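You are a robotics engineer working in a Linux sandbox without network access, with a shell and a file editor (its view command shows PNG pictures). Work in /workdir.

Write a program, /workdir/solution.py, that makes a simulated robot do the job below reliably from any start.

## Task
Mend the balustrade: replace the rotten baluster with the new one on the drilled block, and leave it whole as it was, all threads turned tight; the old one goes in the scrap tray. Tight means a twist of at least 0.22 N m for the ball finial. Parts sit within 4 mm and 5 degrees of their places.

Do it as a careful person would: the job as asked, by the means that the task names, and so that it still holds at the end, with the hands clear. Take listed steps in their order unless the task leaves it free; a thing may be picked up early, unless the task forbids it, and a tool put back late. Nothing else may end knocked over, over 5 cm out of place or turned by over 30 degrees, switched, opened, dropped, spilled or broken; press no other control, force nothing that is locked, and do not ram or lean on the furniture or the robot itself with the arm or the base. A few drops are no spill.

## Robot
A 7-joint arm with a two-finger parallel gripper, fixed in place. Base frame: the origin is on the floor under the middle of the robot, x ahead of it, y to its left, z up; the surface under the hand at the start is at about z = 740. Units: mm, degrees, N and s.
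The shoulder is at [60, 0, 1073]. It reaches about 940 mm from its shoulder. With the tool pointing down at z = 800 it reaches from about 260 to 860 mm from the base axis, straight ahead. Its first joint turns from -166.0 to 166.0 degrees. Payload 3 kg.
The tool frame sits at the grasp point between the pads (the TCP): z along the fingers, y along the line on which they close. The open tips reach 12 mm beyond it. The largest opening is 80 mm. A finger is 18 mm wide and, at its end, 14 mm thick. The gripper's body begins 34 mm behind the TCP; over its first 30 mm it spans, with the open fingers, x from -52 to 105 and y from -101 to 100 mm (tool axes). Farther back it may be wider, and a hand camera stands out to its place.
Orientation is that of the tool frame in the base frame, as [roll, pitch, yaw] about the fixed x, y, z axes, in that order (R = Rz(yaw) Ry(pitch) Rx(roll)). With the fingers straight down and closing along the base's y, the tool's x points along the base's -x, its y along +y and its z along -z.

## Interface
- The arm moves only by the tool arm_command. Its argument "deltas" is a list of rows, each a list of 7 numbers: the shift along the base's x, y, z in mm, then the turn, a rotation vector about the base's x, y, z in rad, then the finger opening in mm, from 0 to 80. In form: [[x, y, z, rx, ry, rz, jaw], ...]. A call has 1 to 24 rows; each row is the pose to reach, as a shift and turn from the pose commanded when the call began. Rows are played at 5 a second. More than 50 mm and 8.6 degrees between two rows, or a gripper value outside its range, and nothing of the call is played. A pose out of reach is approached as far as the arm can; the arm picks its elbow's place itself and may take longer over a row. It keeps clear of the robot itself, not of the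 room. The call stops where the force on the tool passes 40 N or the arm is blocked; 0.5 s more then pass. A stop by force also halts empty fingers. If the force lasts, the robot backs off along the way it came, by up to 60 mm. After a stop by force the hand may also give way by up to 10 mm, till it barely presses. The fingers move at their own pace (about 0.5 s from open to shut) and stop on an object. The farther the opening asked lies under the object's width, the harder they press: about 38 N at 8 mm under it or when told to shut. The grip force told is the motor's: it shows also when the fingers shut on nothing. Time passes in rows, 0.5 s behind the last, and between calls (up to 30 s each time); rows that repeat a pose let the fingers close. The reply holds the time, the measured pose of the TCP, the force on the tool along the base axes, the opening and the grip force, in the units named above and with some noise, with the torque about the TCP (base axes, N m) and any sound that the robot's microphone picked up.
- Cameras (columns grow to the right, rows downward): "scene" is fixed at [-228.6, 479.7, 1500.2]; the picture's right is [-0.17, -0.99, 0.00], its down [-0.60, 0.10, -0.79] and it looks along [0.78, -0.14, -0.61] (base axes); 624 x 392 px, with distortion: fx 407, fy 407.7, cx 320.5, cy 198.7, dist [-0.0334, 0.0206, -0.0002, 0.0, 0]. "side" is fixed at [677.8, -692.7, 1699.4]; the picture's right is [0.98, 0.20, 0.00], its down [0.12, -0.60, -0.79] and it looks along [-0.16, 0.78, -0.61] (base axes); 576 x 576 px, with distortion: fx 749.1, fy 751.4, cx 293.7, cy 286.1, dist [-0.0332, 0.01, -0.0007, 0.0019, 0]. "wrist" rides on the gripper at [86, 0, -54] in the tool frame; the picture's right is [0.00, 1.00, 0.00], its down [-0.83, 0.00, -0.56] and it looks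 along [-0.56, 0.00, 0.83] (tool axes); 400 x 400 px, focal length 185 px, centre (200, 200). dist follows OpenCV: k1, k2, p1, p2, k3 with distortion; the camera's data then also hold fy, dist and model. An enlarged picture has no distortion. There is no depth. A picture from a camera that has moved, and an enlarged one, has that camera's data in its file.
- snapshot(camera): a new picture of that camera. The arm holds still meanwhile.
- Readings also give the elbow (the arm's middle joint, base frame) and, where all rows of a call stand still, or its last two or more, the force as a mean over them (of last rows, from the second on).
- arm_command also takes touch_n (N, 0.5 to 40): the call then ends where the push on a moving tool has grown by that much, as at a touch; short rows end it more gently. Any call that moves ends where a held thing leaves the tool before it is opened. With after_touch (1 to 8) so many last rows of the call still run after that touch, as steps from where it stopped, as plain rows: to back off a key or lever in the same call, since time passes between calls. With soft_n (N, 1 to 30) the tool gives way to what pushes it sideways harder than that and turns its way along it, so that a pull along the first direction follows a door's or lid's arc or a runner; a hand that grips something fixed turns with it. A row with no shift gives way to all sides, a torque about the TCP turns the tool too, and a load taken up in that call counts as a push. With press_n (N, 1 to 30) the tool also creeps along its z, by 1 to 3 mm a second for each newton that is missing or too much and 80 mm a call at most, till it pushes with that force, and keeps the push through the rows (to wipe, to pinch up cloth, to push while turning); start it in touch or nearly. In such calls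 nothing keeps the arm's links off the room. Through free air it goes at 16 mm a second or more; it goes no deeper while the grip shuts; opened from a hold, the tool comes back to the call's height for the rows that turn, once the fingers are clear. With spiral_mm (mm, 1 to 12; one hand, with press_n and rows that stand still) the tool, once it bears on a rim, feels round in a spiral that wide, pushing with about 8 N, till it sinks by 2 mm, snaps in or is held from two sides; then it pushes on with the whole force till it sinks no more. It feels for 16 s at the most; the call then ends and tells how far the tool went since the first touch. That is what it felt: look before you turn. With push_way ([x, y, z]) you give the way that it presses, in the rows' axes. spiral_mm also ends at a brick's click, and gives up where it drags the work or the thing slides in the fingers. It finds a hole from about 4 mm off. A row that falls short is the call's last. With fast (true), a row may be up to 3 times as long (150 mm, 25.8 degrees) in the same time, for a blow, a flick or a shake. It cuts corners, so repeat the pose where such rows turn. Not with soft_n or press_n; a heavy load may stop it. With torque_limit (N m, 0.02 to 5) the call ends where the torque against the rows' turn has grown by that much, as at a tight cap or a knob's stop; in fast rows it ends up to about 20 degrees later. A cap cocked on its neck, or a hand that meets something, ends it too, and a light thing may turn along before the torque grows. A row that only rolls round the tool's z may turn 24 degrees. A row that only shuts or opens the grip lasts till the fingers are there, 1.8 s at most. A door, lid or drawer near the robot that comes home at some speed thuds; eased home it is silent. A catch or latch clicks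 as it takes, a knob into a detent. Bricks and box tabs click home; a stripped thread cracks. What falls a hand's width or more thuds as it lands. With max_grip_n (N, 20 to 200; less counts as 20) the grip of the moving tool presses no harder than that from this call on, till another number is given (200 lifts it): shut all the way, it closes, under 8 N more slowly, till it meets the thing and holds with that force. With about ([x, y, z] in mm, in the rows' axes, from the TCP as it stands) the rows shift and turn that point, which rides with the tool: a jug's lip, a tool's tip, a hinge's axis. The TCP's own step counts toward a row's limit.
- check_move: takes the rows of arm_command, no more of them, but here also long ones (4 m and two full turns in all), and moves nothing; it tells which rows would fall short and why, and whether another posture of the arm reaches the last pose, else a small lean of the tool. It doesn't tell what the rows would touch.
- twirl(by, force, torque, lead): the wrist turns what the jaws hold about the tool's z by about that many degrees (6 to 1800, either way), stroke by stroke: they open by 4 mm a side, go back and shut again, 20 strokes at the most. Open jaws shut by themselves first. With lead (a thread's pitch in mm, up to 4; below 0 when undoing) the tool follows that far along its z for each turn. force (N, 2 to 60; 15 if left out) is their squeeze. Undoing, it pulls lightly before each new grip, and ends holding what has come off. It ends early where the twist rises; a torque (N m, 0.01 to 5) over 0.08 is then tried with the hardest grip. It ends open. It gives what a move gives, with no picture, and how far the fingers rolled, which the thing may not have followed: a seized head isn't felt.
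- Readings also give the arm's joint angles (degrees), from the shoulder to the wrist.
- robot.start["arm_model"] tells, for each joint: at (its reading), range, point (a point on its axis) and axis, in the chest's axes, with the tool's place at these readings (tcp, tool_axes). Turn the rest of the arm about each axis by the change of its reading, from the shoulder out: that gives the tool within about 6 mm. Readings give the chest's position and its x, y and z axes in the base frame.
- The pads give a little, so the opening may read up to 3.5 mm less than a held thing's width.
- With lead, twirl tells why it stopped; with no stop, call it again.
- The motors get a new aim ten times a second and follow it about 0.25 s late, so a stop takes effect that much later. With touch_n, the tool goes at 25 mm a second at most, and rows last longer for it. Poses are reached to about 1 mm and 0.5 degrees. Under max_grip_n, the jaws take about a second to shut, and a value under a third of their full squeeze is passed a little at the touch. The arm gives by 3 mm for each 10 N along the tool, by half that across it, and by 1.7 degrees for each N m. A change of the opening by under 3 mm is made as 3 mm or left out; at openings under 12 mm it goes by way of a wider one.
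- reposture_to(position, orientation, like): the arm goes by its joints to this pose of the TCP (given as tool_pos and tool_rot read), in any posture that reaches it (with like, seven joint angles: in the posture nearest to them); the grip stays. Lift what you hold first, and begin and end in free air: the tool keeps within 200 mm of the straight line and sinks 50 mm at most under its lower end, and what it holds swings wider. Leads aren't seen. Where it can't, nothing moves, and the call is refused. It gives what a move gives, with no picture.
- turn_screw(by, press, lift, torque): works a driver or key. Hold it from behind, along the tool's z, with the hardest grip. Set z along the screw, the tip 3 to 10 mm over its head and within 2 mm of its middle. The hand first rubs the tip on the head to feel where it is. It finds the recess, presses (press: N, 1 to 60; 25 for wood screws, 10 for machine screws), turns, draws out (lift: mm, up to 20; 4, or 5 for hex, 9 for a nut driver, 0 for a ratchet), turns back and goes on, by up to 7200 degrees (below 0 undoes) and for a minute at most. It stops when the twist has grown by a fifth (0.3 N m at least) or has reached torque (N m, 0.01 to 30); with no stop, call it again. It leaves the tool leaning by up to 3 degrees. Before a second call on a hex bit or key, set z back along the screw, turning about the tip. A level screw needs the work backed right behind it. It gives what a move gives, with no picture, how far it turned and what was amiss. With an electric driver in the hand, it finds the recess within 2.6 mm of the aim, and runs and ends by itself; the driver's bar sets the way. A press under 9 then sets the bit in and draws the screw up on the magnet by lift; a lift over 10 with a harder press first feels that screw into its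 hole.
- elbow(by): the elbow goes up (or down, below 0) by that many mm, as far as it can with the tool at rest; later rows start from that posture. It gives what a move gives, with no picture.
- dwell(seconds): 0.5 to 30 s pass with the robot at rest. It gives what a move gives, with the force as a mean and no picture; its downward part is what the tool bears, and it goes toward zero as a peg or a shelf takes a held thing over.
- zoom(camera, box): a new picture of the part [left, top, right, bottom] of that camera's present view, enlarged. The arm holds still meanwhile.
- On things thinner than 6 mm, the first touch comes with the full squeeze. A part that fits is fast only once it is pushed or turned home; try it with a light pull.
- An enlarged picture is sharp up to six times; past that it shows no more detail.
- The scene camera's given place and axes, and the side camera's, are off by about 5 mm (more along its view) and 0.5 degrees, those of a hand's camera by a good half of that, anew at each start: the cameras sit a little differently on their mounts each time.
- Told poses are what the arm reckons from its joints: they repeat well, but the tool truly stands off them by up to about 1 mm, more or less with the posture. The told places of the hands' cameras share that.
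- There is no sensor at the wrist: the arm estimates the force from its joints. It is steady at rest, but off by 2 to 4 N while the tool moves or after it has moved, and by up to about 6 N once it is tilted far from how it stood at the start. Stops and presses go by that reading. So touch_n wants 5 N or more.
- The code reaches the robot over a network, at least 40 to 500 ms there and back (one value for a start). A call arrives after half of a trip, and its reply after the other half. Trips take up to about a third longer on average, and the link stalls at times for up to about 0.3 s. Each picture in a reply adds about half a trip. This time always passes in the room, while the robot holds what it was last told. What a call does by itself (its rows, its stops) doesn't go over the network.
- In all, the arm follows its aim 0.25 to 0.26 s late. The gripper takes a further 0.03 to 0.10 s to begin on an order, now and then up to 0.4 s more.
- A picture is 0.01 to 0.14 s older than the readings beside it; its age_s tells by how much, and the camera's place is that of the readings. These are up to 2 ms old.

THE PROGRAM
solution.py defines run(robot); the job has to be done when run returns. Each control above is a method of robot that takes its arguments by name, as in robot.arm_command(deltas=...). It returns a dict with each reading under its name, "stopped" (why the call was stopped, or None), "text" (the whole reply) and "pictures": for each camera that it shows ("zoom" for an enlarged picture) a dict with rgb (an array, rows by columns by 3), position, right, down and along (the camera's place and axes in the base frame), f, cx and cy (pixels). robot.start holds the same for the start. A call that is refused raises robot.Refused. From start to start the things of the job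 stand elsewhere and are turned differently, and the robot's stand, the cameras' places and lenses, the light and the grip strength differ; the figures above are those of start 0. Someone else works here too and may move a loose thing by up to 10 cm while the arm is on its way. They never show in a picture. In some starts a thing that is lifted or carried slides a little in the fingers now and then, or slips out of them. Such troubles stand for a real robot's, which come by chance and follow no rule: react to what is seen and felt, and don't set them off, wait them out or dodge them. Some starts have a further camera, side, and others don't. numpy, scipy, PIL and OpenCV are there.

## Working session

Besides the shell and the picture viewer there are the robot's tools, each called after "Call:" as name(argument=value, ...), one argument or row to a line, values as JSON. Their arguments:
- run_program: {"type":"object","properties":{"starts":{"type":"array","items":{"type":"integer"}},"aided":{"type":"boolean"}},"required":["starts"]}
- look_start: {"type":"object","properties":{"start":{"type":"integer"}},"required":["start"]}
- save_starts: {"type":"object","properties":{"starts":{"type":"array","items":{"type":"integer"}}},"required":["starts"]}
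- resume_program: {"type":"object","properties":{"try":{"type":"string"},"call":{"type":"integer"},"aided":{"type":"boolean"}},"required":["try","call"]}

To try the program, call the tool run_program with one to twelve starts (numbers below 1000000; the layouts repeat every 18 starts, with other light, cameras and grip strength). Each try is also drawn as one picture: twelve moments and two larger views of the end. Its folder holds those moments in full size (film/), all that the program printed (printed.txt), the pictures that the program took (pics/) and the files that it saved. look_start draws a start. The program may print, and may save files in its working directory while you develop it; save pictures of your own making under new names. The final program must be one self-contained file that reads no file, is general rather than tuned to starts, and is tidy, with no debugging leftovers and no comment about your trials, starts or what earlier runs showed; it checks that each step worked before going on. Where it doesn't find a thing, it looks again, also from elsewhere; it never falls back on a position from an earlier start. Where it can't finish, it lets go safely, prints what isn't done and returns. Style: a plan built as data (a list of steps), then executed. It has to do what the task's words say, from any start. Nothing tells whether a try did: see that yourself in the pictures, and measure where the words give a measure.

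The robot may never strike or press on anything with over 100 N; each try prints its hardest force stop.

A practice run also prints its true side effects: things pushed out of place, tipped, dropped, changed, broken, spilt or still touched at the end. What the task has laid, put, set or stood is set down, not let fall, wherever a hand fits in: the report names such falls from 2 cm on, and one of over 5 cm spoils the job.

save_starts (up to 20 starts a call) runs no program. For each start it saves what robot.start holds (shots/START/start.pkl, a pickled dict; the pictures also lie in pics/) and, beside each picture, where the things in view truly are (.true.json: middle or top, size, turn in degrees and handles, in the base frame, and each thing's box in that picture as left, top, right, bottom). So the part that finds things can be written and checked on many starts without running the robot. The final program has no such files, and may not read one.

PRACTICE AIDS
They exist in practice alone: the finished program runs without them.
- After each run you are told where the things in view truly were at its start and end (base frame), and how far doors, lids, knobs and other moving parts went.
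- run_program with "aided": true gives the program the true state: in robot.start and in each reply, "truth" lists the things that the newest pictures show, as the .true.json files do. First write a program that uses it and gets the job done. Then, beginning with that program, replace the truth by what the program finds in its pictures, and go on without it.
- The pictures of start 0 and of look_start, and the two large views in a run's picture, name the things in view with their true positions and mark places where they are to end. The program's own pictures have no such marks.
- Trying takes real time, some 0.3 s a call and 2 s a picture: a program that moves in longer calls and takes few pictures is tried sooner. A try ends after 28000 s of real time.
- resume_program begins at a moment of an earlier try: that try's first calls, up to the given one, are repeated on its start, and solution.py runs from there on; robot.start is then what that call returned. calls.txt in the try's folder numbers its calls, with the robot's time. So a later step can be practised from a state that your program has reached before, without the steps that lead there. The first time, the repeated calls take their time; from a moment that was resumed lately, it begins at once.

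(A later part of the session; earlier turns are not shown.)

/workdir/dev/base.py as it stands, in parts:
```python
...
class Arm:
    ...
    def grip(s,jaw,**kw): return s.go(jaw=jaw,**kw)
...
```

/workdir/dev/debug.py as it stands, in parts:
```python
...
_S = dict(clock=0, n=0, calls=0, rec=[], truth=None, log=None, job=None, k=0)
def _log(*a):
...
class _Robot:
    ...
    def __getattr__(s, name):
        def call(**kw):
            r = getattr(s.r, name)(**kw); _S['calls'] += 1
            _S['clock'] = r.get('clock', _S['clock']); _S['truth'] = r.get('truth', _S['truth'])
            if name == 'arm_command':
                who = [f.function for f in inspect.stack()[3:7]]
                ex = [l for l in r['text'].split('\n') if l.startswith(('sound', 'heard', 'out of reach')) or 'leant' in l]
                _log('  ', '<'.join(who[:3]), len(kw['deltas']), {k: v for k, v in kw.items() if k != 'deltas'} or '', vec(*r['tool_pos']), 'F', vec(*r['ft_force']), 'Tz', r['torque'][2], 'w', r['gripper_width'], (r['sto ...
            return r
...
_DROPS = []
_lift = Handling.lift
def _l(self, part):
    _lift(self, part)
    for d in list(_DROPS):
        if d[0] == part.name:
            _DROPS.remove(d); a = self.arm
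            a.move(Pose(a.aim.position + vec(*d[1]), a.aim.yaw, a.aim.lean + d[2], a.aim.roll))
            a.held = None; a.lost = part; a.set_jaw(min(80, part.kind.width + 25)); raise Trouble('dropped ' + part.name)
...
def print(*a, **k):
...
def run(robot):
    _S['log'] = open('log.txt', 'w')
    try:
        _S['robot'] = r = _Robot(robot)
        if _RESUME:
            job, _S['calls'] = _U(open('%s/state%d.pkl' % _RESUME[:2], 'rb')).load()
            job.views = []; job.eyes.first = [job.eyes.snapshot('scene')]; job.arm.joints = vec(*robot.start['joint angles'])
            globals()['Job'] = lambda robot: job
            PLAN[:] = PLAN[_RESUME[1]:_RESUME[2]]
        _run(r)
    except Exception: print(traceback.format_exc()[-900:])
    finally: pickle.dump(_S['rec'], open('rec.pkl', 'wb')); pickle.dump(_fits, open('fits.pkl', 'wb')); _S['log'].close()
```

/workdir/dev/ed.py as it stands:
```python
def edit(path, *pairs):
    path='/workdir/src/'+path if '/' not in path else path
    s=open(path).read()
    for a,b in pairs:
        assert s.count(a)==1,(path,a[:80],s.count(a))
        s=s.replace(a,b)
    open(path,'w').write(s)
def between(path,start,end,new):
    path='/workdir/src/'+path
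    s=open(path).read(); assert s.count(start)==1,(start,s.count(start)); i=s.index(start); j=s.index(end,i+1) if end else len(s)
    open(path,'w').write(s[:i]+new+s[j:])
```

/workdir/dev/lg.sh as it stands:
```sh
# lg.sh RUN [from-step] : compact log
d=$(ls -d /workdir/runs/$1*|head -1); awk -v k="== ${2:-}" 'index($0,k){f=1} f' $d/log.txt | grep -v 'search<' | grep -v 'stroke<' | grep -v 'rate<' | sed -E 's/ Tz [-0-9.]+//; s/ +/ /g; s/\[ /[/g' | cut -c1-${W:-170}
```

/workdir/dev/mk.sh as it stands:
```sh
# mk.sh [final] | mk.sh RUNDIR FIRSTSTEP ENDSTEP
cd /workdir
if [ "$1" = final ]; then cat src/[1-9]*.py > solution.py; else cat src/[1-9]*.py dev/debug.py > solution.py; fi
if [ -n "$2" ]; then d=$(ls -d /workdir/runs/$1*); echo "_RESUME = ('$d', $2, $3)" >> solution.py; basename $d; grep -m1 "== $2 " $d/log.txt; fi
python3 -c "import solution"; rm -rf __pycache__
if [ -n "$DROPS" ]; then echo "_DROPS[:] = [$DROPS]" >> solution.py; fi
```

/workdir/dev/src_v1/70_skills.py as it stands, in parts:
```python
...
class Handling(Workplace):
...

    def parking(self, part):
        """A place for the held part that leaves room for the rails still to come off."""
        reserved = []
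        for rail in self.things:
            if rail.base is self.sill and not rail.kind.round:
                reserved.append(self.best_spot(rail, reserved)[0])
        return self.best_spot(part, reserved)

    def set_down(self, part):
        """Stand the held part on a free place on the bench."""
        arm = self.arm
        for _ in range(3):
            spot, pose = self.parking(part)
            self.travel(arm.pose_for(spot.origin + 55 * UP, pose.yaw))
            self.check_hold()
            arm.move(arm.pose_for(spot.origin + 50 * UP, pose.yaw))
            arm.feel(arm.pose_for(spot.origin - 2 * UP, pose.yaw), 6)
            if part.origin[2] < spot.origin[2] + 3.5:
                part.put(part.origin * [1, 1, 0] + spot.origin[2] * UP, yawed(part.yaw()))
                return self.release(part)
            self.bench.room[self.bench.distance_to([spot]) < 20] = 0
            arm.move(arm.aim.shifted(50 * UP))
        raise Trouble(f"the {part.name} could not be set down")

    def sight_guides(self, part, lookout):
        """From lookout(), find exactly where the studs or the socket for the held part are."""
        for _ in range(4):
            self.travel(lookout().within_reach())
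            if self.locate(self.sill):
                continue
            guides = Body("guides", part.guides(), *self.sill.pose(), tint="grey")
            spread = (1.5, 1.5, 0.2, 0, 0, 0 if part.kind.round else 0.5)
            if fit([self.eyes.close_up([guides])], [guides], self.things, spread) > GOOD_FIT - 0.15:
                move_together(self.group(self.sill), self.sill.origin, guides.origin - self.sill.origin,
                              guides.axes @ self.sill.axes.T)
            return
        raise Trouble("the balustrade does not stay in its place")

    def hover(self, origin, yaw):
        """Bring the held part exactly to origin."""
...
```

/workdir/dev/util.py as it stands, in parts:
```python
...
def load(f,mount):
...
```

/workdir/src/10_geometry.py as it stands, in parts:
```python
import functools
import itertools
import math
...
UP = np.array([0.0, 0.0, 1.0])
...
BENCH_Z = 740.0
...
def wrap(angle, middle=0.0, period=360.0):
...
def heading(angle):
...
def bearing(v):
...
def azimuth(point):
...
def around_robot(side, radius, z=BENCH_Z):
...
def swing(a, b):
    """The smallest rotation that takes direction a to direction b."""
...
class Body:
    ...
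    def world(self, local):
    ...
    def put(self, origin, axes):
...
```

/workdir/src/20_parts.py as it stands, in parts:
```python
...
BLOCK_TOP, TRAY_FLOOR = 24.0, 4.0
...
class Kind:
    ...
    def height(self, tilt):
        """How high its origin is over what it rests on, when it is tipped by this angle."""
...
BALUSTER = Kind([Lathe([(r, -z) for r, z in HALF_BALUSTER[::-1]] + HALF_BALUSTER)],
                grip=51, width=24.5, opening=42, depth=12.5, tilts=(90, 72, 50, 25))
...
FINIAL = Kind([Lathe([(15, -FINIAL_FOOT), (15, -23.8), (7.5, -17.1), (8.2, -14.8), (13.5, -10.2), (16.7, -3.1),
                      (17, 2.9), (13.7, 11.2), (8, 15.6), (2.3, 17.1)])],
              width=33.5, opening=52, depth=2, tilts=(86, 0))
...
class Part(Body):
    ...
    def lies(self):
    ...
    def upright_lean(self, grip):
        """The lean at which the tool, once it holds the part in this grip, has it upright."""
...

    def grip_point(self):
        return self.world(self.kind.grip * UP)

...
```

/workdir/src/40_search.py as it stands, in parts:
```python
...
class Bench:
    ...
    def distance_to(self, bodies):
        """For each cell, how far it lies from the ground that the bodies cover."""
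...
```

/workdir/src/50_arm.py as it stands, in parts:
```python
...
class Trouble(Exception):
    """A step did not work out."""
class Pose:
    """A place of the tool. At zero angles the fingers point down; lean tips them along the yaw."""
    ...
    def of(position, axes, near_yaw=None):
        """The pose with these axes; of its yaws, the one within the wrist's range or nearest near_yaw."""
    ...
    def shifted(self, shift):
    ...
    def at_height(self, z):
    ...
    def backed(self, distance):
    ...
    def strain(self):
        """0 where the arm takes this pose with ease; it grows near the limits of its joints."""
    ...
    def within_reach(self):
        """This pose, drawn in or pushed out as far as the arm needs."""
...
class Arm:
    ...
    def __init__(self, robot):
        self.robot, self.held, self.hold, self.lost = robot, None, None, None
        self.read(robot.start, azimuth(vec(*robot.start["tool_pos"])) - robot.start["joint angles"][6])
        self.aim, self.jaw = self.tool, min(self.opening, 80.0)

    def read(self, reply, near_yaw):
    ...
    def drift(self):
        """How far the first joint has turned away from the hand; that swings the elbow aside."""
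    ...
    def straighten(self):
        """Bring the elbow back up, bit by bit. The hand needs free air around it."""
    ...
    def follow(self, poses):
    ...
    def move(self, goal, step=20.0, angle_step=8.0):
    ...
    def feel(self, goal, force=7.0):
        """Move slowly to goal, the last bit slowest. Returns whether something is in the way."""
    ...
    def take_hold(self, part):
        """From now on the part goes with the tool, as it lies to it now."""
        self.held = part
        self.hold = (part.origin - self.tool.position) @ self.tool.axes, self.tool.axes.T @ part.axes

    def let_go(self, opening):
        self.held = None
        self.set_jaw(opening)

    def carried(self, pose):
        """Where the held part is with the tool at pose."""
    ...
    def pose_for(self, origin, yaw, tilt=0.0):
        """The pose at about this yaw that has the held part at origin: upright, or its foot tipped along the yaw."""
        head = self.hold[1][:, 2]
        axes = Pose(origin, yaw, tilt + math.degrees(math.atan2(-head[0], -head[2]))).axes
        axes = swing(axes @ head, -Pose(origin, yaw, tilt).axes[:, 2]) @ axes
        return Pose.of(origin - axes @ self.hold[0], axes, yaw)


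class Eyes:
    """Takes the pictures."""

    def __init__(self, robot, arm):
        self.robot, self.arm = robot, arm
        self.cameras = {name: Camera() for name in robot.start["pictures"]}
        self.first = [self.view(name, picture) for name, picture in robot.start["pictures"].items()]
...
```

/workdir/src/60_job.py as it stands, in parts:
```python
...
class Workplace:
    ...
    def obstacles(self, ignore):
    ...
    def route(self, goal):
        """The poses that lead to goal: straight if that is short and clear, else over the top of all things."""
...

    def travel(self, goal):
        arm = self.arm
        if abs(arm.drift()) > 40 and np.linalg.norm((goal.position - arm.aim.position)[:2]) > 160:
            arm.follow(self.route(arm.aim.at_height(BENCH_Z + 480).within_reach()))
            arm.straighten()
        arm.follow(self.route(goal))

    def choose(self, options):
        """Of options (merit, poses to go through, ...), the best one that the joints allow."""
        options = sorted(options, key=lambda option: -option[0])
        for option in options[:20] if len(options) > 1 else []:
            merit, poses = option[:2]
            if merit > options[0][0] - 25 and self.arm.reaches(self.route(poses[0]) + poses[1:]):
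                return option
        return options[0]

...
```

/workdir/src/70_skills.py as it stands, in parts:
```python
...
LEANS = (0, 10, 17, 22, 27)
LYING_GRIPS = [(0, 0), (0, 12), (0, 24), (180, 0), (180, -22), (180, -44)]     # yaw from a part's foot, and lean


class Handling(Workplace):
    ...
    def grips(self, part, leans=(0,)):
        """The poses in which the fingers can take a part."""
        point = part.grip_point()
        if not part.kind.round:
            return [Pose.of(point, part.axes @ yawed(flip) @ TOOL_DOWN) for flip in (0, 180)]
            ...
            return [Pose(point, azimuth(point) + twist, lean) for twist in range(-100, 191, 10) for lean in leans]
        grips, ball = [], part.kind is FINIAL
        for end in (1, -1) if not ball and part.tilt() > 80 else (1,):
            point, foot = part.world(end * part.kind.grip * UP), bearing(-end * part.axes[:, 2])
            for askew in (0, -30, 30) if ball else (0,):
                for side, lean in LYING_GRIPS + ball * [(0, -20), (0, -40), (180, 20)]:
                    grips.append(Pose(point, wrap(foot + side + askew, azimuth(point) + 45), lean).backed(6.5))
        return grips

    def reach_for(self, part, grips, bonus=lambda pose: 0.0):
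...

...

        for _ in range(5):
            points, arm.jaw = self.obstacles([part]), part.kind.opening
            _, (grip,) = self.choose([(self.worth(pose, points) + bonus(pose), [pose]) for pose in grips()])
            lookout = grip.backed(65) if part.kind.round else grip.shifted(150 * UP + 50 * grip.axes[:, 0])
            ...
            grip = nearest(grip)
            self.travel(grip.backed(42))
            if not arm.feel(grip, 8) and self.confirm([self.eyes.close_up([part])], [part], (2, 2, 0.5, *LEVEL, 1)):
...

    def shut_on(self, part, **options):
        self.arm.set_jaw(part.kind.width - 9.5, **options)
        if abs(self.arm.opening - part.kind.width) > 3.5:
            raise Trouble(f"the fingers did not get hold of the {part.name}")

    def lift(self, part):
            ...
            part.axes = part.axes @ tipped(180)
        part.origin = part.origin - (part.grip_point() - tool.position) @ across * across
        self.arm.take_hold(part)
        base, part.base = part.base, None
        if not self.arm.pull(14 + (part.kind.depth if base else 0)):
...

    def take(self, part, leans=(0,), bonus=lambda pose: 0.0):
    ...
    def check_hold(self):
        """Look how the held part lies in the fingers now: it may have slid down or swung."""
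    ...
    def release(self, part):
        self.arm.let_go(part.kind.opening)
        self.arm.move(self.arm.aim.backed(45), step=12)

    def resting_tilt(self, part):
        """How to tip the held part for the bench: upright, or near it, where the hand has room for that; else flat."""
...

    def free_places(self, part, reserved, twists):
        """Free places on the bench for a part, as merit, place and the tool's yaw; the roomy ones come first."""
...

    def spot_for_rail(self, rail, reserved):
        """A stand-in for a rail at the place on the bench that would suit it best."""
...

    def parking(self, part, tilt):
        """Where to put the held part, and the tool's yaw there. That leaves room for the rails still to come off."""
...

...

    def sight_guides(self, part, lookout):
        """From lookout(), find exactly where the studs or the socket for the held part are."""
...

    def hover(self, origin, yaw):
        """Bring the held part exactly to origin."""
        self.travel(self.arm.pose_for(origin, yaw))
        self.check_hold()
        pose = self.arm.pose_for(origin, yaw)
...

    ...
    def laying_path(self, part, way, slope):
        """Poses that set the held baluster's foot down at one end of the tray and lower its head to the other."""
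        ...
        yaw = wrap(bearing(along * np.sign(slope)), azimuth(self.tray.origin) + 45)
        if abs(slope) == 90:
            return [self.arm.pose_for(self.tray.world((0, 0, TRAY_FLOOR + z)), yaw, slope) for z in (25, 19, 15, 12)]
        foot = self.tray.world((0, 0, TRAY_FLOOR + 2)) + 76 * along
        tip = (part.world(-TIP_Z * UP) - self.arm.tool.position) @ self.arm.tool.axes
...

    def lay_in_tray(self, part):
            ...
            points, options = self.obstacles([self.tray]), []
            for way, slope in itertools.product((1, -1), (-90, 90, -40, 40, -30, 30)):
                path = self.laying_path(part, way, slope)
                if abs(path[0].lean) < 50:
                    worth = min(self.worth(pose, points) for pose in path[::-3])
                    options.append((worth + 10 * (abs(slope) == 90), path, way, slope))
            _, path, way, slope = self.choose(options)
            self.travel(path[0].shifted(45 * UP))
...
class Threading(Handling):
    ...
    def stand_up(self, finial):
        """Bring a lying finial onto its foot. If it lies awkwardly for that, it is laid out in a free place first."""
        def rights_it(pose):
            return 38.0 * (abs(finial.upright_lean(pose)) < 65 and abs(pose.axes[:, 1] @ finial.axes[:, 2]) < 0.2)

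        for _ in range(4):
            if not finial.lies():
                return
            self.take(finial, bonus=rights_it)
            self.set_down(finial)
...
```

View /workdir/runs/031_start12/film.png

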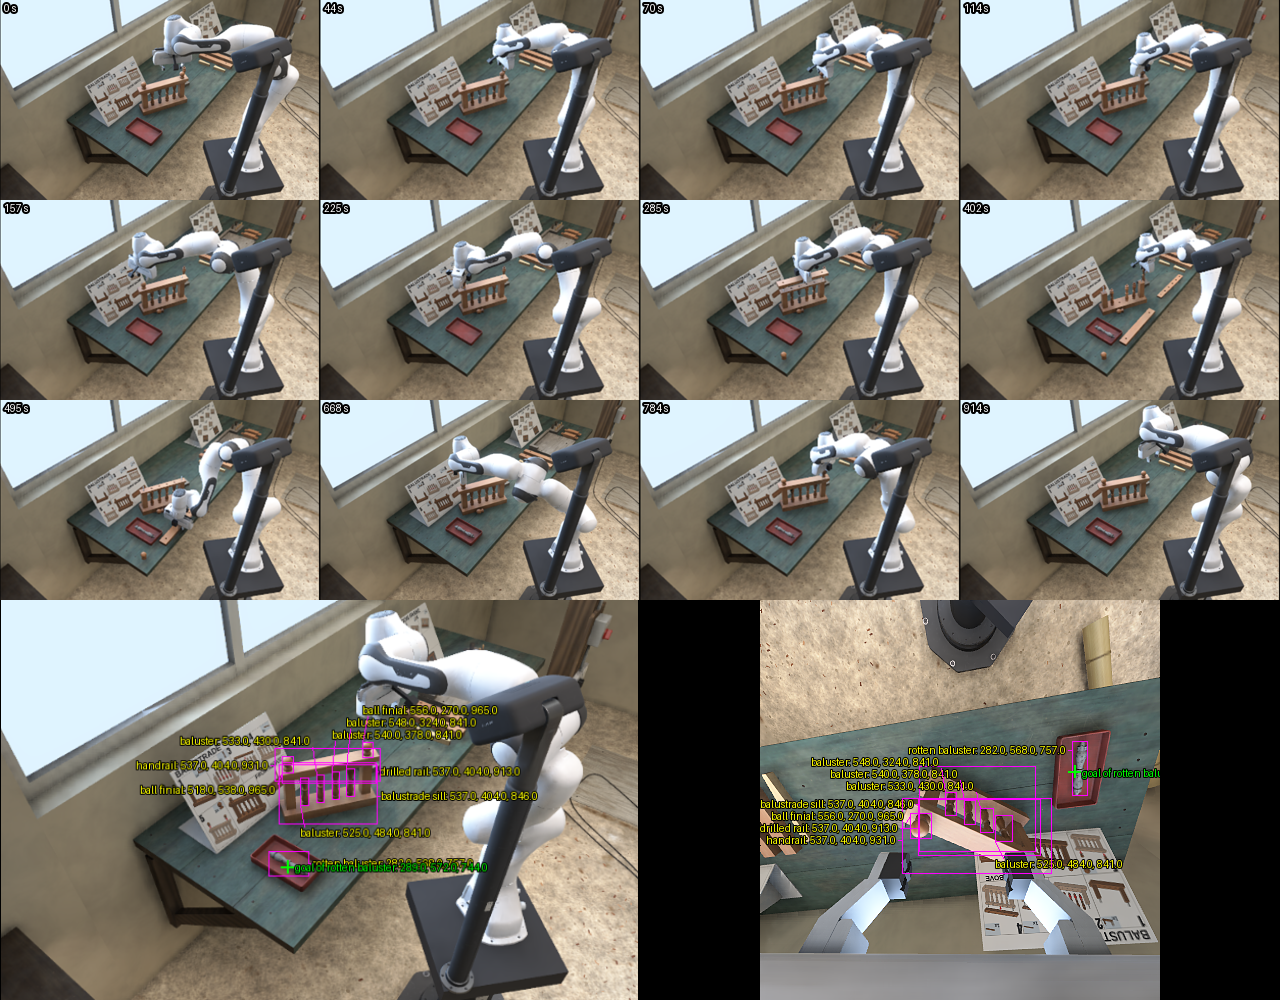

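```bash
cd /workdir && grep 'sill' runs/024_start12/log.txt | tail -8 | cut -c1-170; python3 - <<'E'
import pickle
for i,r in enumerate(pickle.load(open('/workdir/runs/031_start12/rec.pkl','rb'))[:6]):
    print(i,[(t['centre'],t['yaw']) for t in r['truth'] or [] if 'sill' in t['name']])
E
sed -n '355,362p' runs/024_start12/log.txt | cut -c1-150
```

```text
302.9 #132 fit50 confirm<locate v21 sill 6 0.89 [518.1 414.2 739.4] yaw 104.5 tilt 0.0 d [ 1.  -0.2 -0.2] true [517.0, 413.0, 846.0] -76.0 0
337.5 #147 fit54 confirm<locate v24 sill 5 0.85 [517.9 413.9 739.4] yaw 104.5 tilt 0.0 d [-0.3 -0.3 -0. ] true [517.0, 413.0, 846.0] -76.0 0
345.7 #151 fit55 confirm<locate v26 sill 5 0.84 [517.9 413.9 738.9] yaw 104.5 tilt 0.0 d [ 0.   0.  -0.6] true [517.0, 413.0, 846.0] -76.0 0
419.6 #184 fit65 confirm<locate v35 sill 4 0.86 [517.8 413.9 738.5] yaw 104.6 tilt 0.0 d [-0.1  0.  -0.4] true [517.0, 413.0, 846.0] -76.0 0
461.1 #205 fit71 confirm<locate v41 sill 5 0.82 [517.8 413.6 739.1] yaw 104.5 tilt 0.0 d [0.2 0.1 0.6] true [517.0, 413.0, 846.0] -76.0 0
503.9 #226 fit77 confirm<locate v47 sill 6 0.81 [518.7 414.  740.1] yaw 104.7 tilt 0.0 d [0.5 0.4 0.9] true [517.0, 413.0, 846.0] -76.0 0
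552.0 #248 fit83 confirm<locate v53 sill 7 0.83 [518.5 414.4 739.1] yaw 104.6 tilt 0.0 d [ 0.1  0.  -1. ] true [517.0, 413.0, 846.0] -76.0 0
580.9 #263 fit86 confirm<locate v56 sill 8 0.82 [517.9 414.6 739. ] yaw 104.4 tilt 0.0 d [-0.6  0.6 -0.1] true [517.0, 413.0, 846.0] -76.0 0
0 [([516.0, 414.0, 846.0], -76.0)]
1 [([516.0, 414.0, 846.0], -76.0)]
2 [([535.0, 404.0, 846.0], -82.0)]
3 [([536.0, 405.0, 846.0], -82.0)]
4 [([536.0, 405.0, 846.0], -82.0)]
5 [([536.0, 405.0, 846.0], -82.0)]
663.8 #307    tighten<screw_on<f 1  [483.5 545.6 970.7] F [-0.2 -0.4 -0.1] Tz 0.6 w 33.2  
664.7 #308    tighten<screw_on<f 1  [483.6 545.4 970.9] F [-0.6 -0.7  0.5] Tz 0.83 w 33.2  
665.9 #309    tighten<screw_on<f 1  [483.5 545.5 970.9] F [-0.9  0.   0.3] Tz 0.16 w 52.1  
667.4 #310    move<release<tighten 4  [ 483.6  544.9 1015.1] F [-0.6  0.7 -1.3] Tz -0.23 w 52.1  
667.4 #310 == 12 screw the first finial tight
675.4 #311    travel<reach_for<take 24  [417.  449.5 836.1] F [-0.7 -1.5  0. ] Tz 0.26 w 52.1  
676.6 #312    travel<reach_for<take 2  [417.1 449.4 817.8] F [-0.2 -1.7 -0.1] Tz 0.14 w 52.1  
676.6 #313 fit89 confirm<locate v58 first finial 1 0.95 [441.4 454.7 757.9] yaw -165.7 tilt 85.0 d [-0.1  0.7  0.7] true [444.0, 447.0, 756.0] 178.0 8
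```

```bash
cd /workdir && python3 - <<'E'
exec(open('/workdir/dev/ed.py').read())
edit('50_arm.py',
('''        self.hold = (part.origin - self.tool.position) @ self.tool.axes, self.tool.axes.T @ part.axes
''','''        self.hold = (part.origin - self.tool.position) @ self.tool.axes, self.tool.axes.T @ part.axes

    def pick_up(self, part):
        self.take_hold(part)
        self.pick_lean = self.tool.lean
'''),
("        self.robot, self.held, self.hold, self.lost = robot, None, None, None\n","        self.robot, self.held, self.hold, self.lost, self.pick_lean = robot, None, None, None, 0.0\n"),
('''        return Pose.of(origin - axes @ self.hold[0], axes, yaw)
''','''        return Pose.of(origin - axes @ self.hold[0], axes, yaw)

    def pose_lying(self, place, yaw):
        """The pose at about this yaw that has the held part lying on place, much as it was picked up."""
        kind, axes = self.held.kind, Pose(place, yaw, self.pick_lean).axes
        head = axes @ self.hold[1][:, 2]
        axes = swing(head, -Pose(place, bearing(-head), kind.tilts[0]).axes[:, 2]) @ axes
        return Pose.of(place + kind.height(kind.tilts[0]) * UP - axes @ self.hold[0], axes, yaw)
'''))
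between('60_job.py','    def travel(self, goal):','    def choose(','''    def hop(self, goal):
        self.arm.follow(self.route(goal))

    def travel(self, goal):
        """Go to goal; an elbow that has drifted aside is first put right, at a reach that suits the shoulder."""
        arm = self.arm
        if abs(arm.drift()) > 40:
            radius = 400 if arm.joints[1] < 0 else 640
            self.hop(Pose(around_robot(azimuth(arm.aim.position), radius, BENCH_Z + 480), arm.aim.yaw).within_reach())
            arm.straighten()
        self.hop(goal)

''')
edit('70_skills.py',
("            self.travel(grip.backed(42))","            self.hop(grip.backed(42))"),
("        self.travel(self.arm.pose_for(origin, yaw))\n","        self.hop(self.arm.pose_for(origin, yaw))\n"),
("        self.arm.take_hold(part)\n        base, part.base","        self.arm.pick_up(part)\n        base, part.base"),
('''        grips, ball = [], part.kind is FINIAL
        for end in (1, -1) if not ball and part.tilt() > 80 else (1,):
            point, foot = part.world(end * part.kind.grip * UP), bearing(-end * part.axes[:, 2])
            for askew in (0, -30, 30) if ball else (0,):
                for side, lean in LYING_GRIPS + ball * [(0, -20), (0, -40), (180, 20)]:
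                    grips.append(Pose(point, wrap(foot + side + askew, azimuth(point) + 45), lean).backed(6.5))
        return grips
''','''        if part.kind is FINIAL:     # by its ball, or end to end
            ways = [(1, 0, side, lean) for side in (0, -30, 30, 180, 150, 210) for lean in LYING_LEANS]
            ways += [(1, -5.5, side, lean) for side in (90, -90) for lean in LYING_LEANS]
        else:                       # near either end, the fingers tipped towards its middle
            ways = [(end, part.kind.grip, side, lean) for end in (1, -1) for side in (0, 180) for lean in LYING_LEANS
                    if lean * heading(side)[0] >= 0 and end * part.axes[2, 2] > -0.15]
        return [Pose(part.world(end * height * UP), wrap(bearing(-end * part.axes[:, 2]) + side, azimuth(point) + 45),
                     lean).backed(6.5) for end, height, side, lean in ways]
'''),
("LYING_GRIPS = [(0, 0), (0, 12), (0, 24), (180, 0), (180, -22), (180, -44)]     # yaw from a part's foot, and lean\n","LYING_LEANS = (0, 12, 24, -22, -44)     # the hand just clears the bench at the extremes\n"),
("            points, arm.jaw = self.obstacles([part]), part.kind.opening\n","            points, arm.jaw = self.obstacles([part]), part.opening()\n"),
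('''        if abs(self.arm.opening - part.kind.width) > 3.5:
''','''        if not -3.5 < self.arm.opening - part.kind.width < 3.5 + part.opening() - part.kind.opening:
'''),
("        self.arm.let_go(part.kind.opening)\n        self.arm.move(self.arm.aim.backed(45)","        self.arm.let_go(part.opening())\n        self.arm.move(self.arm.aim.backed(45)"),
('''        part.origin = part.origin - (part.grip_point() - tool.position) @ across * across
''','''        if abs(part.axes[:, 2] @ across) < 0.7:
            part.origin = part.origin - (part.grip_point() - tool.position) @ across * across
'''),
('''            return [self.arm.pose_for(self.tray.world((0, 0, TRAY_FLOOR + z)), yaw, slope) for z in (25, 19, 15, 12)]
''','''            return [self.arm.pose_lying(self.tray.world((0, 0, TRAY_FLOOR + z)), yaw) for z in (12, 6, 2, -1)]
'''),
('''            for way, slope in itertools.product((1, -1), (-90, 90, -40, 40, -30, 30)):
                path = self.laying_path(part, way, slope)
                if abs(path[0].lean) < 50:
                    worth = min(self.worth(pose, points) for pose in path[::-3])
                    options.append((worth + 10 * (abs(slope) == 90), path, way, slope))
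''','''            crosswise = abs(arm.pose_for(part.origin, 0).lean) > 45
            for way, slope in itertools.product((1, -1), (90,) if crosswise else (-40, 40, -30, 30)):
                path = self.laying_path(part, way, slope)
                options.append((min(self.worth(pose, points) for pose in path[::-3]), path, way, slope))
'''),
("        if abs(slope) == 90:\n","        if slope == 90:\n"))
between('70_skills.py','    def resting_tilt(','    def free_places(','''    def resting_pose(self, part, place, yaw):
        """The pose that has the held part on place: upright, or nearly, if the hand has room for that; else lying."""
        upright = self.arm.pose_for(place, yaw)
        tilt = np.clip(upright.lean, -56, 30) - upright.lean
        if abs(upright.lean) > 40 if part.kind is BALUSTER else abs(tilt) > 20 or abs(upright.roll) > 12:
            return self.arm.pose_lying(place, yaw)
        return self.arm.pose_for(place + part.kind.height(tilt) * UP, yaw, tilt)

''')
between('70_skills.py','    def parking(','    def sight_guides(','''    def parking(self, part):
        """Where to put the held part, and the tool's yaw there. That leaves room for the rails still to come off."""
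        arm, points, reserved, options = self.arm, self.obstacles([]), [], []
        for rail in self.things:
            if rail.base is self.sill and not rail.kind.round and self.parts["new baluster"].base is not self.sill:
                reserved.append(self.spot_for_rail(rail, reserved))
        outward = 5 < arm.pose_for(part.origin, 0).lean < 28
        twists = range(-40, 41, 20) if outward else range(-90, 181, 30 if part.kind.round else 10)
        for merit, place, yaw in self.free_places(part, reserved, twists):
            pose = self.resting_pose(part, place, yaw)
            if options and merit + 40 - pose.strain() < max(option[0] for option in options) - 5:
                continue
            worth, there = self.worth(pose, points, part.opening()), copy.copy(part)
            there.put(*arm.carried(pose))
            if there.tilt() > 45:
                worth = min(worth, max(self.worth(grip, points) for grip in self.grips(there) if there.is_righted_by(grip)))
            options.append((merit + worth, [pose], place, yaw))
        return self.choose(options)[2:]

    def set_down(self, part):
        """Put the held part on a free place on the bench."""
        arm = self.arm
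        for _ in range(3):
            place, yaw = self.parking(part)
            self.travel(self.resting_pose(part, place, yaw).shifted(55 * UP))
            self.check_hold()
            pose = self.resting_pose(part, place, yaw)
            arm.move(pose.shifted(50 * UP))
            arm.feel(pose.shifted(-2 * UP), 6)
            if arm.tool.position[2] < pose.position[2] + 3.5:
                part.put(*arm.carried(arm.tool.at_height(pose.position[2])))
                if not part.lies():
                    part.axes = swing(part.axes[:, 2], UP) @ part.axes
                return self.release(part)
            self.bench.room[self.bench.distance_to([part]) < 20] = 0
            arm.move(arm.aim.shifted(50 * UP))
        raise Trouble(f"the {part.name} could not be set down")

''')
edit('70_skills.py',
('''        def rights_it(pose):
            return 38.0 * (abs(finial.upright_lean(pose)) < 65 and abs(pose.axes[:, 1] @ finial.axes[:, 2]) < 0.2)

''',''),
("self.take(finial, bonus=rights_it)","self.take(finial, bonus=lambda grip: 38.0 * finial.is_righted_by(grip))"))
edit('20_parts.py',
('''    def grip_point(self):''','''    def is_righted_by(self, grip):
        """Whether the hand, from this grip, can turn the part upright and still stay off the bench."""
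        return -68 < self.upright_lean(grip) < 48 and abs(grip.axes[:, 1] @ self.axes[:, 2]) < 0.2

    def opening(self):
        """How wide the fingers are on their way to the part; a lying finial may be taken end to end."""
        return self.kind.opening + 12 * (self.kind is FINIAL and self.lies())

    def grip_point(self):'''))
edit('10_geometry.py',("import functools\n","import copy\nimport functools\n"))
edit('dev/debug.py',("job.arm.joints = vec","job.arm.pick_lean = 0; job.arm.joints = vec"),
("            if name == 'arm_command':","            if name == 'check_move' and 'short' in r['text']: _log('   check', r['text'][-110:])\n            if name == 'reposture_to': _log('   reposture', r['joint angles'], r['stopped'])\n            if name == 'arm_command':"))
E
sh dev/mk.sh 024_start12 12 13
```

```text
024_start12
667.4 #310 == 12 screw the first finial tight
```

Call:
resume_program(
  try="024_start12",
  call=310,
  aided=true,
)

```text
start 12: the program ran to its end; ended at 944 s after 139 calls; force stops 0; side effects: none; picture: runs/032_start12/film.png
truly, at the start (base frame, mm): balustrade sill middle [516.0, 411.0, 846.0], turned -75.0 degrees; baluster middle [495.0, 490.0, 841.0], turned -75.0 degrees; baluster middle [721.0, 227.0, 829.0], turned -67.0 degrees; baluster middle [523.0, 385.0, 841.0], turned -75.0 degrees; baluster middle [537.0, 333.0, 841.0], turned -75.0 degrees; drilled rail middle [516.0, 411.0, 913.0], turned -75.0 degrees; handrail middle [516.0, 411.0, 931.0], turned -75.0 degrees; ball finial middle [481.0, 542.0, 965.0], turned -75.0 degrees; ball finial middle [551.0, 281.0, 965.0], turned -75.0 degrees; rotten baluster middle [509.0, 437.0, 841.0], turned -75.0 degrees; scrap tray top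 [289.0, 571.0, 744.0], turned -45.0 degrees
truly, at the end (base frame, mm): balustrade sill middle [518.0, 415.0, 846.0], turned -75.0 degrees; baluster middle [498.0, 493.0, 841.0], turned -76.0 degrees; baluster middle [511.0, 441.0, 841.0], turned -132.0 degrees; baluster middle [524.0, 389.0, 841.0], turned -75.0 degrees; baluster middle [538.0, 336.0, 841.0], turned -76.0 degrees; drilled rail middle [518.0, 414.0, 913.0], turned -75.0 degrees; handrail middle [518.0, 415.0, 931.0], turned -75.0 degrees; ball finial middle [484.0, 545.0, 965.0], turned -1.0 degrees; ball finial middle [552.0, 284.0, 965.0], turned -12.0 degrees; rotten baluster middle [282.0, 568.0, 757.0], turned -44.0 degrees; scrap tray top [289.0, 572.0, 744.0], turned -45.0 degrees; drilled block middle [721.0, 227.0, 752.0], turned -67.0 degrees
The balustrade is mended.
```

```bash
cd /workdir && W=150 sh dev/lg.sh 032 | grep -v 'shut_on\|tighten<screw\| move<' | sed -E 's/ F \[[^]]*\]//' | head -62
```

```text
 0.0 #311 == 12 screw the first finial tight
672.7 #313 hop<travel<reach_for 13 [305.2 315.8 1220.6] w 64.0 J -1 -39 38 123 23 89 -60 sw 34
674.6 #314 reposture [30.6, -30.1, 16.5, 125.2, 8.3, 84.0, -45.9] None
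676.0 #315 reposture [45.8, -28.8, 4.9, 125.3, 2.3, 83.4, -40.1] None
681.6 #316 hop<travel<reach_for 24 [414.6 441.6 821.5] w 64.0 J 35 26 12 127 -73 18 100 sw -10
681.6 #317 fit0 confirm<locate v1 first finial 1 0.95 [441.5 453.8 757.3] yaw -165.5 tilt 85.0 d [-0. -0.3 0.1] true [444.0, 447.0, 756.0] 178.0 86
683.2 #318 hop<reach_for<take 2 [423.3 443.7 800.5] w 64.0 J 36 30 11 124 -75 17 102 sw -11
686.2 #319 reach_for<take<stand_up 9 {'touch_n': 8} [440.2 447.6 762.8] w 64.0 J 37 37 8 118 -80 16 105 sw -11
686.2 #320 fit1 confirm<reach_for v2 first finial 1 0.90 [442.1 454.2 756.4] yaw -165.0 tilt 85.3 d [0.6 0.5 -0.9] true [444.0, 447.0, 756.0] 178.0 86
690.7 #323 pull<lift<_l 5 {'touch_n': 9} [440.7 447.9 776.1] w 45.5 J 36 35 9 120 -78 17 103 sw -11
704.4 #325 hop<travel<set_down 24 [653.7 200.4 1049.1] w 45.1 J 2 18 11 98 21 70 -112 sw -2
708.7 #326 hop<travel<set_down 18 [705. 73.5 816.9] w 45.1 J -3 49 8 81 5 71 -155 sw -5
708.7 #327 fit2 check_hold<set_down v3 first finial 1 0.78 [703.2 67.9 812.1] yaw -23.6 tilt 86.9 d [3.1 -1.9 0.2] true [703.0, 74.0, 811.0] -19.0 91
714.0 #329 set_down<stand_up<fetch 10 {'touch_n': 6} [702.1 75.7 761.9] w 45.1 J -2 54 8 79 3 67 -154 sw -6
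715.6 #330 let_go<release<set_down 1 [702.1 75.7 761.9] w 64.0 J -2 54 8 79 3 67 -154 sw -6
722.8 #332 hop<travel<look_from_above 24 [616.8 126.4 1145.2] w 64.0 J 19 5 -7 100 4 80 36 sw 1
723.7 #333 hop<travel<look_from_above 1 [613. 128.9 1159.8] w 64.0 J 19 4 -8 98 6 82 43 sw 1
727.4 #335 hop<travel<look_from_above 12 [642.1 -17.1 1159.9] w 64.0 J 9 6 -9 96 -5 81 -55 sw 0
727.4 #336 fit3 confirm<find_anew v5 sill 8 0.92 [517.1 415.9 738.8] yaw 103.9 tilt 0.0 d [-0.8 1.3 -0.2] true [516.0, 414.0, 846.0] -76.0 0
733.5 #337 hop<travel<look_from_above 19 [664.1 144. 1070. ] w 64.0 J 24 14 -15 99 12 69 69 sw 4
737.2 #339 hop<travel<look_from_above 13 [636.3 27.1 1070.2] w 64.0 J 13 9 -10 106 -2 71 -32 sw 1
741.0 #341 hop<travel<look_from_above 13 [756.7 19.9 1069.9] w 64.0 J 2 23 0 87 -6 63 -131 sw 0
747.2 #344 hop<travel<reach_for 14 [687.4 47. 820.6] w 64.0 J -4 33 6 114 40 28 -100 sw 0
747.2 #345 fit53 confirm<locate v9 first finial 1 0.92 [699.3 72.5 756.1] yaw -23.7 tilt 86.0 d [0. -0.9 0.6] true [701.0, 78.0, 756.0] -39.0 86
748.9 #346 hop<reach_for<take 2 [691.1 54.1 799.9] w 64.0 J -2 36 5 112 42 27 -101 sw 0
751.9 #347 reach_for<take<stand_up 9 {'touch_n': 8} [697.9 70. 761.4] w 64.0 J -1 42 7 108 43 24 -102 sw 0
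751.9 #348 fit54 confirm<reach_for v10 first finial 1 0.85 [698.8 72.4 755.9] yaw -23.7 tilt 86.0 d [-0.5 -0.1 -0.1] true [701.0, 78.0, 756.0] -39.0 8
756.5 #351 pull<lift<_l 5 {'touch_n': 9} [697.6 70.2 775.7] w 32.2 J -1 40 7 109 42 25 -101 sw 0
763.2 #353 hop<travel<set_down 22 [660.4 44.9 828.4] w 31.8 J 10 43 -23 101 70 81 34 sw 18
763.2 #354 fit55 check_hold<set_down v11 first finial 1 0.88 [661. 50.5 825.4] yaw -175.5 tilt 12.4 d [1. 0.5 0.5] true [660.0, 49.0, 817.0] 110.0 5
768.5 #356 set_down<stand_up<fetch 10 {'touch_n': 6} [659.4 44.5 775.1] w 31.8 stopped in row 10: the force on the tool changed by as
769.7 #357 let_go<release<set_down 1 [659.4 44.5 775. ] w 64.0 J 9 50 -22 98 73 80 30 sw 20
776.1 #359 hop<travel<look_from_above 20 [574.2 110.2 1160.1] w 64.0 J 39 -3 -28 107 3 80 45 sw -1
779.7 #361 hop<travel<look_from_above 12 [599.8 -35.3 1159.5] w 64.0 J 32 -1 -33 106 -7 79 -54 sw -1
779.7 #362 fit56 confirm<find_anew v13 sill 8 0.73 [517. 416.2 739. ] yaw 103.8 tilt 0.0 d [-0.1 0.2 0.2] true [516.0, 414.0, 846.0] -76.0 0
785.1 #363 hop<travel<look_from_above 16 [628.8 117. 1069.7] w 64.0 J 44 8 -36 109 13 67 67 sw 6
788.9 #365 hop<travel<look_from_above 13 [598.3 5.3 1069.9] w 64.0 J 34 2 -32 114 -3 69 -31 sw 1
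792.6 #367 hop<travel<look_from_above 13 [714.4 -5.4 1069.7] w 64.0 J 24 17 -26 99 2 59 -136 sw 8
792.6 #369 check nd (1 is at the shoulder); short by 3.0 mm and 51.0 degrees; another posture of the arm reaches the last pose)
792.6 #370 check nd (1 is at the shoulder); short by 4.0 mm and 45.0 degrees; another posture of the arm reaches the last pose)
792.6 #371 check nd (1 is at the shoulder); short by 4.0 mm and 54.0 degrees; another posture of the arm reaches the last pose)
792.6 #372 check nd (1 is at the shoulder); short by 2.0 mm and 56.0 degrees; another posture of the arm reaches the last pose)
792.6 #373 check nd (1 is at the shoulder); short by 2.0 mm and 58.0 degrees; another posture of the arm reaches the last pose)
802.9 #375 hop<travel<reach_for 22 [661.3 48.2 832.5] w 51.8 J 46 39 -43 113 39 42 14 sw 29
802.9 #376 fit104 confirm<locate v17 first finial 1 0.95 [660.8 48.2 769.7] yaw 0.0 tilt 0.1 d [0.1 -0. 1.4] true [659.0, 47.0, 763.0] 110.0 0
804.5 #377 hop<reach_for<take 2 [661.5 48.4 811.8] w 51.8 J 44 41 -40 112 41 41 13 sw 29
807.5 #378 reach_for<take<fetch 9 {'touch_n': 8} [660.5 47.9 769.5] w 51.8 J 41 46 -36 111 44 37 12 sw 30
807.5 #379 fit105 confirm<reach_for v18 first finial 1 0.97 [660.6 48. 769.4] yaw -0.0 tilt 0.2 d [-0.2 -0.2 -0.3] true [659.0, 47.0, 763.0] 110.0 0
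811.9 #382 pull<lift<_l 5 {'touch_n': 9} [660.8 47.8 783.1] w 33.6 J 42 44 -37 111 42 38 12 sw 29
817.6 #383 hop<travel<sight_guides 24 [617.6 174.8 1052.7] w 33.6 J 56 9 -41 112 7 60 -79 sw 6
822.4 #384 hop<travel<sight_guides 20 [549.5 284.9 1004. ] w 33.2 J 58 8 -28 119 5 53 -193 sw 4
822.4 #385 fit106 confirm<locate v19 sill 8 0.88 [517.1 415.6 739.8] yaw 104.0 tilt 0.0 d [0.1 -0.6 0.9] true [516.0, 414.0, 846.0] -76.0 0
822.4 #386 fit107 sight_guides<start_thread v20 guides 1 0.79 [516.9 415.1 739.9] yaw 104.0 tilt 0.0 d [-0.3 -0.5 0. ] 
824.3 #387 hop<hover<start_thread 1 [549.3 283.8 985.8] w 33.2 J 57 9 -28 120 6 51 -194 sw 5
824.3 #388 fit108 check_hold<hover v21 first finial 1 0.97 [550.5 284.6 985.9] yaw -104.9 tilt 0.8 d [1.3 0.9 -0.3] true [549.0, 283.0, 980.0] 5.0 0
827.8 #390 start_thread<screw_on<f 4 {'touch_n': 8} [548. 282.9 978. ] w 33.2 J 57 10 -28 120 6 51 -194 sw 5
833.3 #391 screw_on<f<attempt 24 [550.4 283.7 977.5] w 33.2 J 77 13 -48 121 13 49 -18 sw 11
837.0 #392 screw_on<f<attempt 14 [550.4 283.6 977.3] w 33.2 J 93 23 -67 119 25 54 82 sw 23
841.1 #396 let_go<start_thread<screw_on 1 [549.6 282.3 976.3] w 52.1 J 93 23 -67 120 25 53 82 sw 23
843.9 #397 hop<travel<reach_for 10 [614.5 319.5 1219.4] w 52.1 J 76 28 -64 74 24 92 86 sw 32
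846.1 #398 reposture [45.6, 16.7, -19.5, 75.5, 5.5, 88.7, 97.0] None
847.5 #399 reposture [33.8, 16.0, -4.7, 75.5, 1.4, 88.6, 99.4] None
```

```bash
cd /workdir && python3 - <<'E'
exec(open('/workdir/dev/ed.py').read())
edit('dev/debug.py',
("""    _lift(self, part)
""","""    key = (part.name, part.base is self.sill); _lift(self, part)
    if _DROPS and _DROPS[0] == 'random':
        rng = _S.setdefault('rng', np.random.default_rng(int(1000 * abs(sum(_S['robot'].start['joint angles']))) + int(_S['robot'].start['pictures']['wrist']['rgb'].sum()))); done = _S.setdefault('done', set())
        p = _DROPS[1].get(part.name.split()[-1], 0) * (1 if key[1] or 'new' in part.name else 0.3)
        if key not in done and rng.uniform() < p: _DROPS.append((part.name, (*rng.uniform(-2, 2, 2), rng.uniform(25, 70)), rng.uniform(-2, 2)))
        done.add(key)
"""))
E
DROPS="'random', dict(finial=0.3, baluster=0.8, rail=0.5, handrail=0.5)" sh dev/mk.sh; tail -2 solution.py
```

```text
    finally: pickle.dump(_S['rec'], open('rec.pkl', 'wb')); pickle.dump(_fits, open('fits.pkl', 'wb')); _S['log'].close()
_DROPS[:] = ['random', dict(finial=0.3, baluster=0.8, rail=0.5, handrail=0.5)]
```

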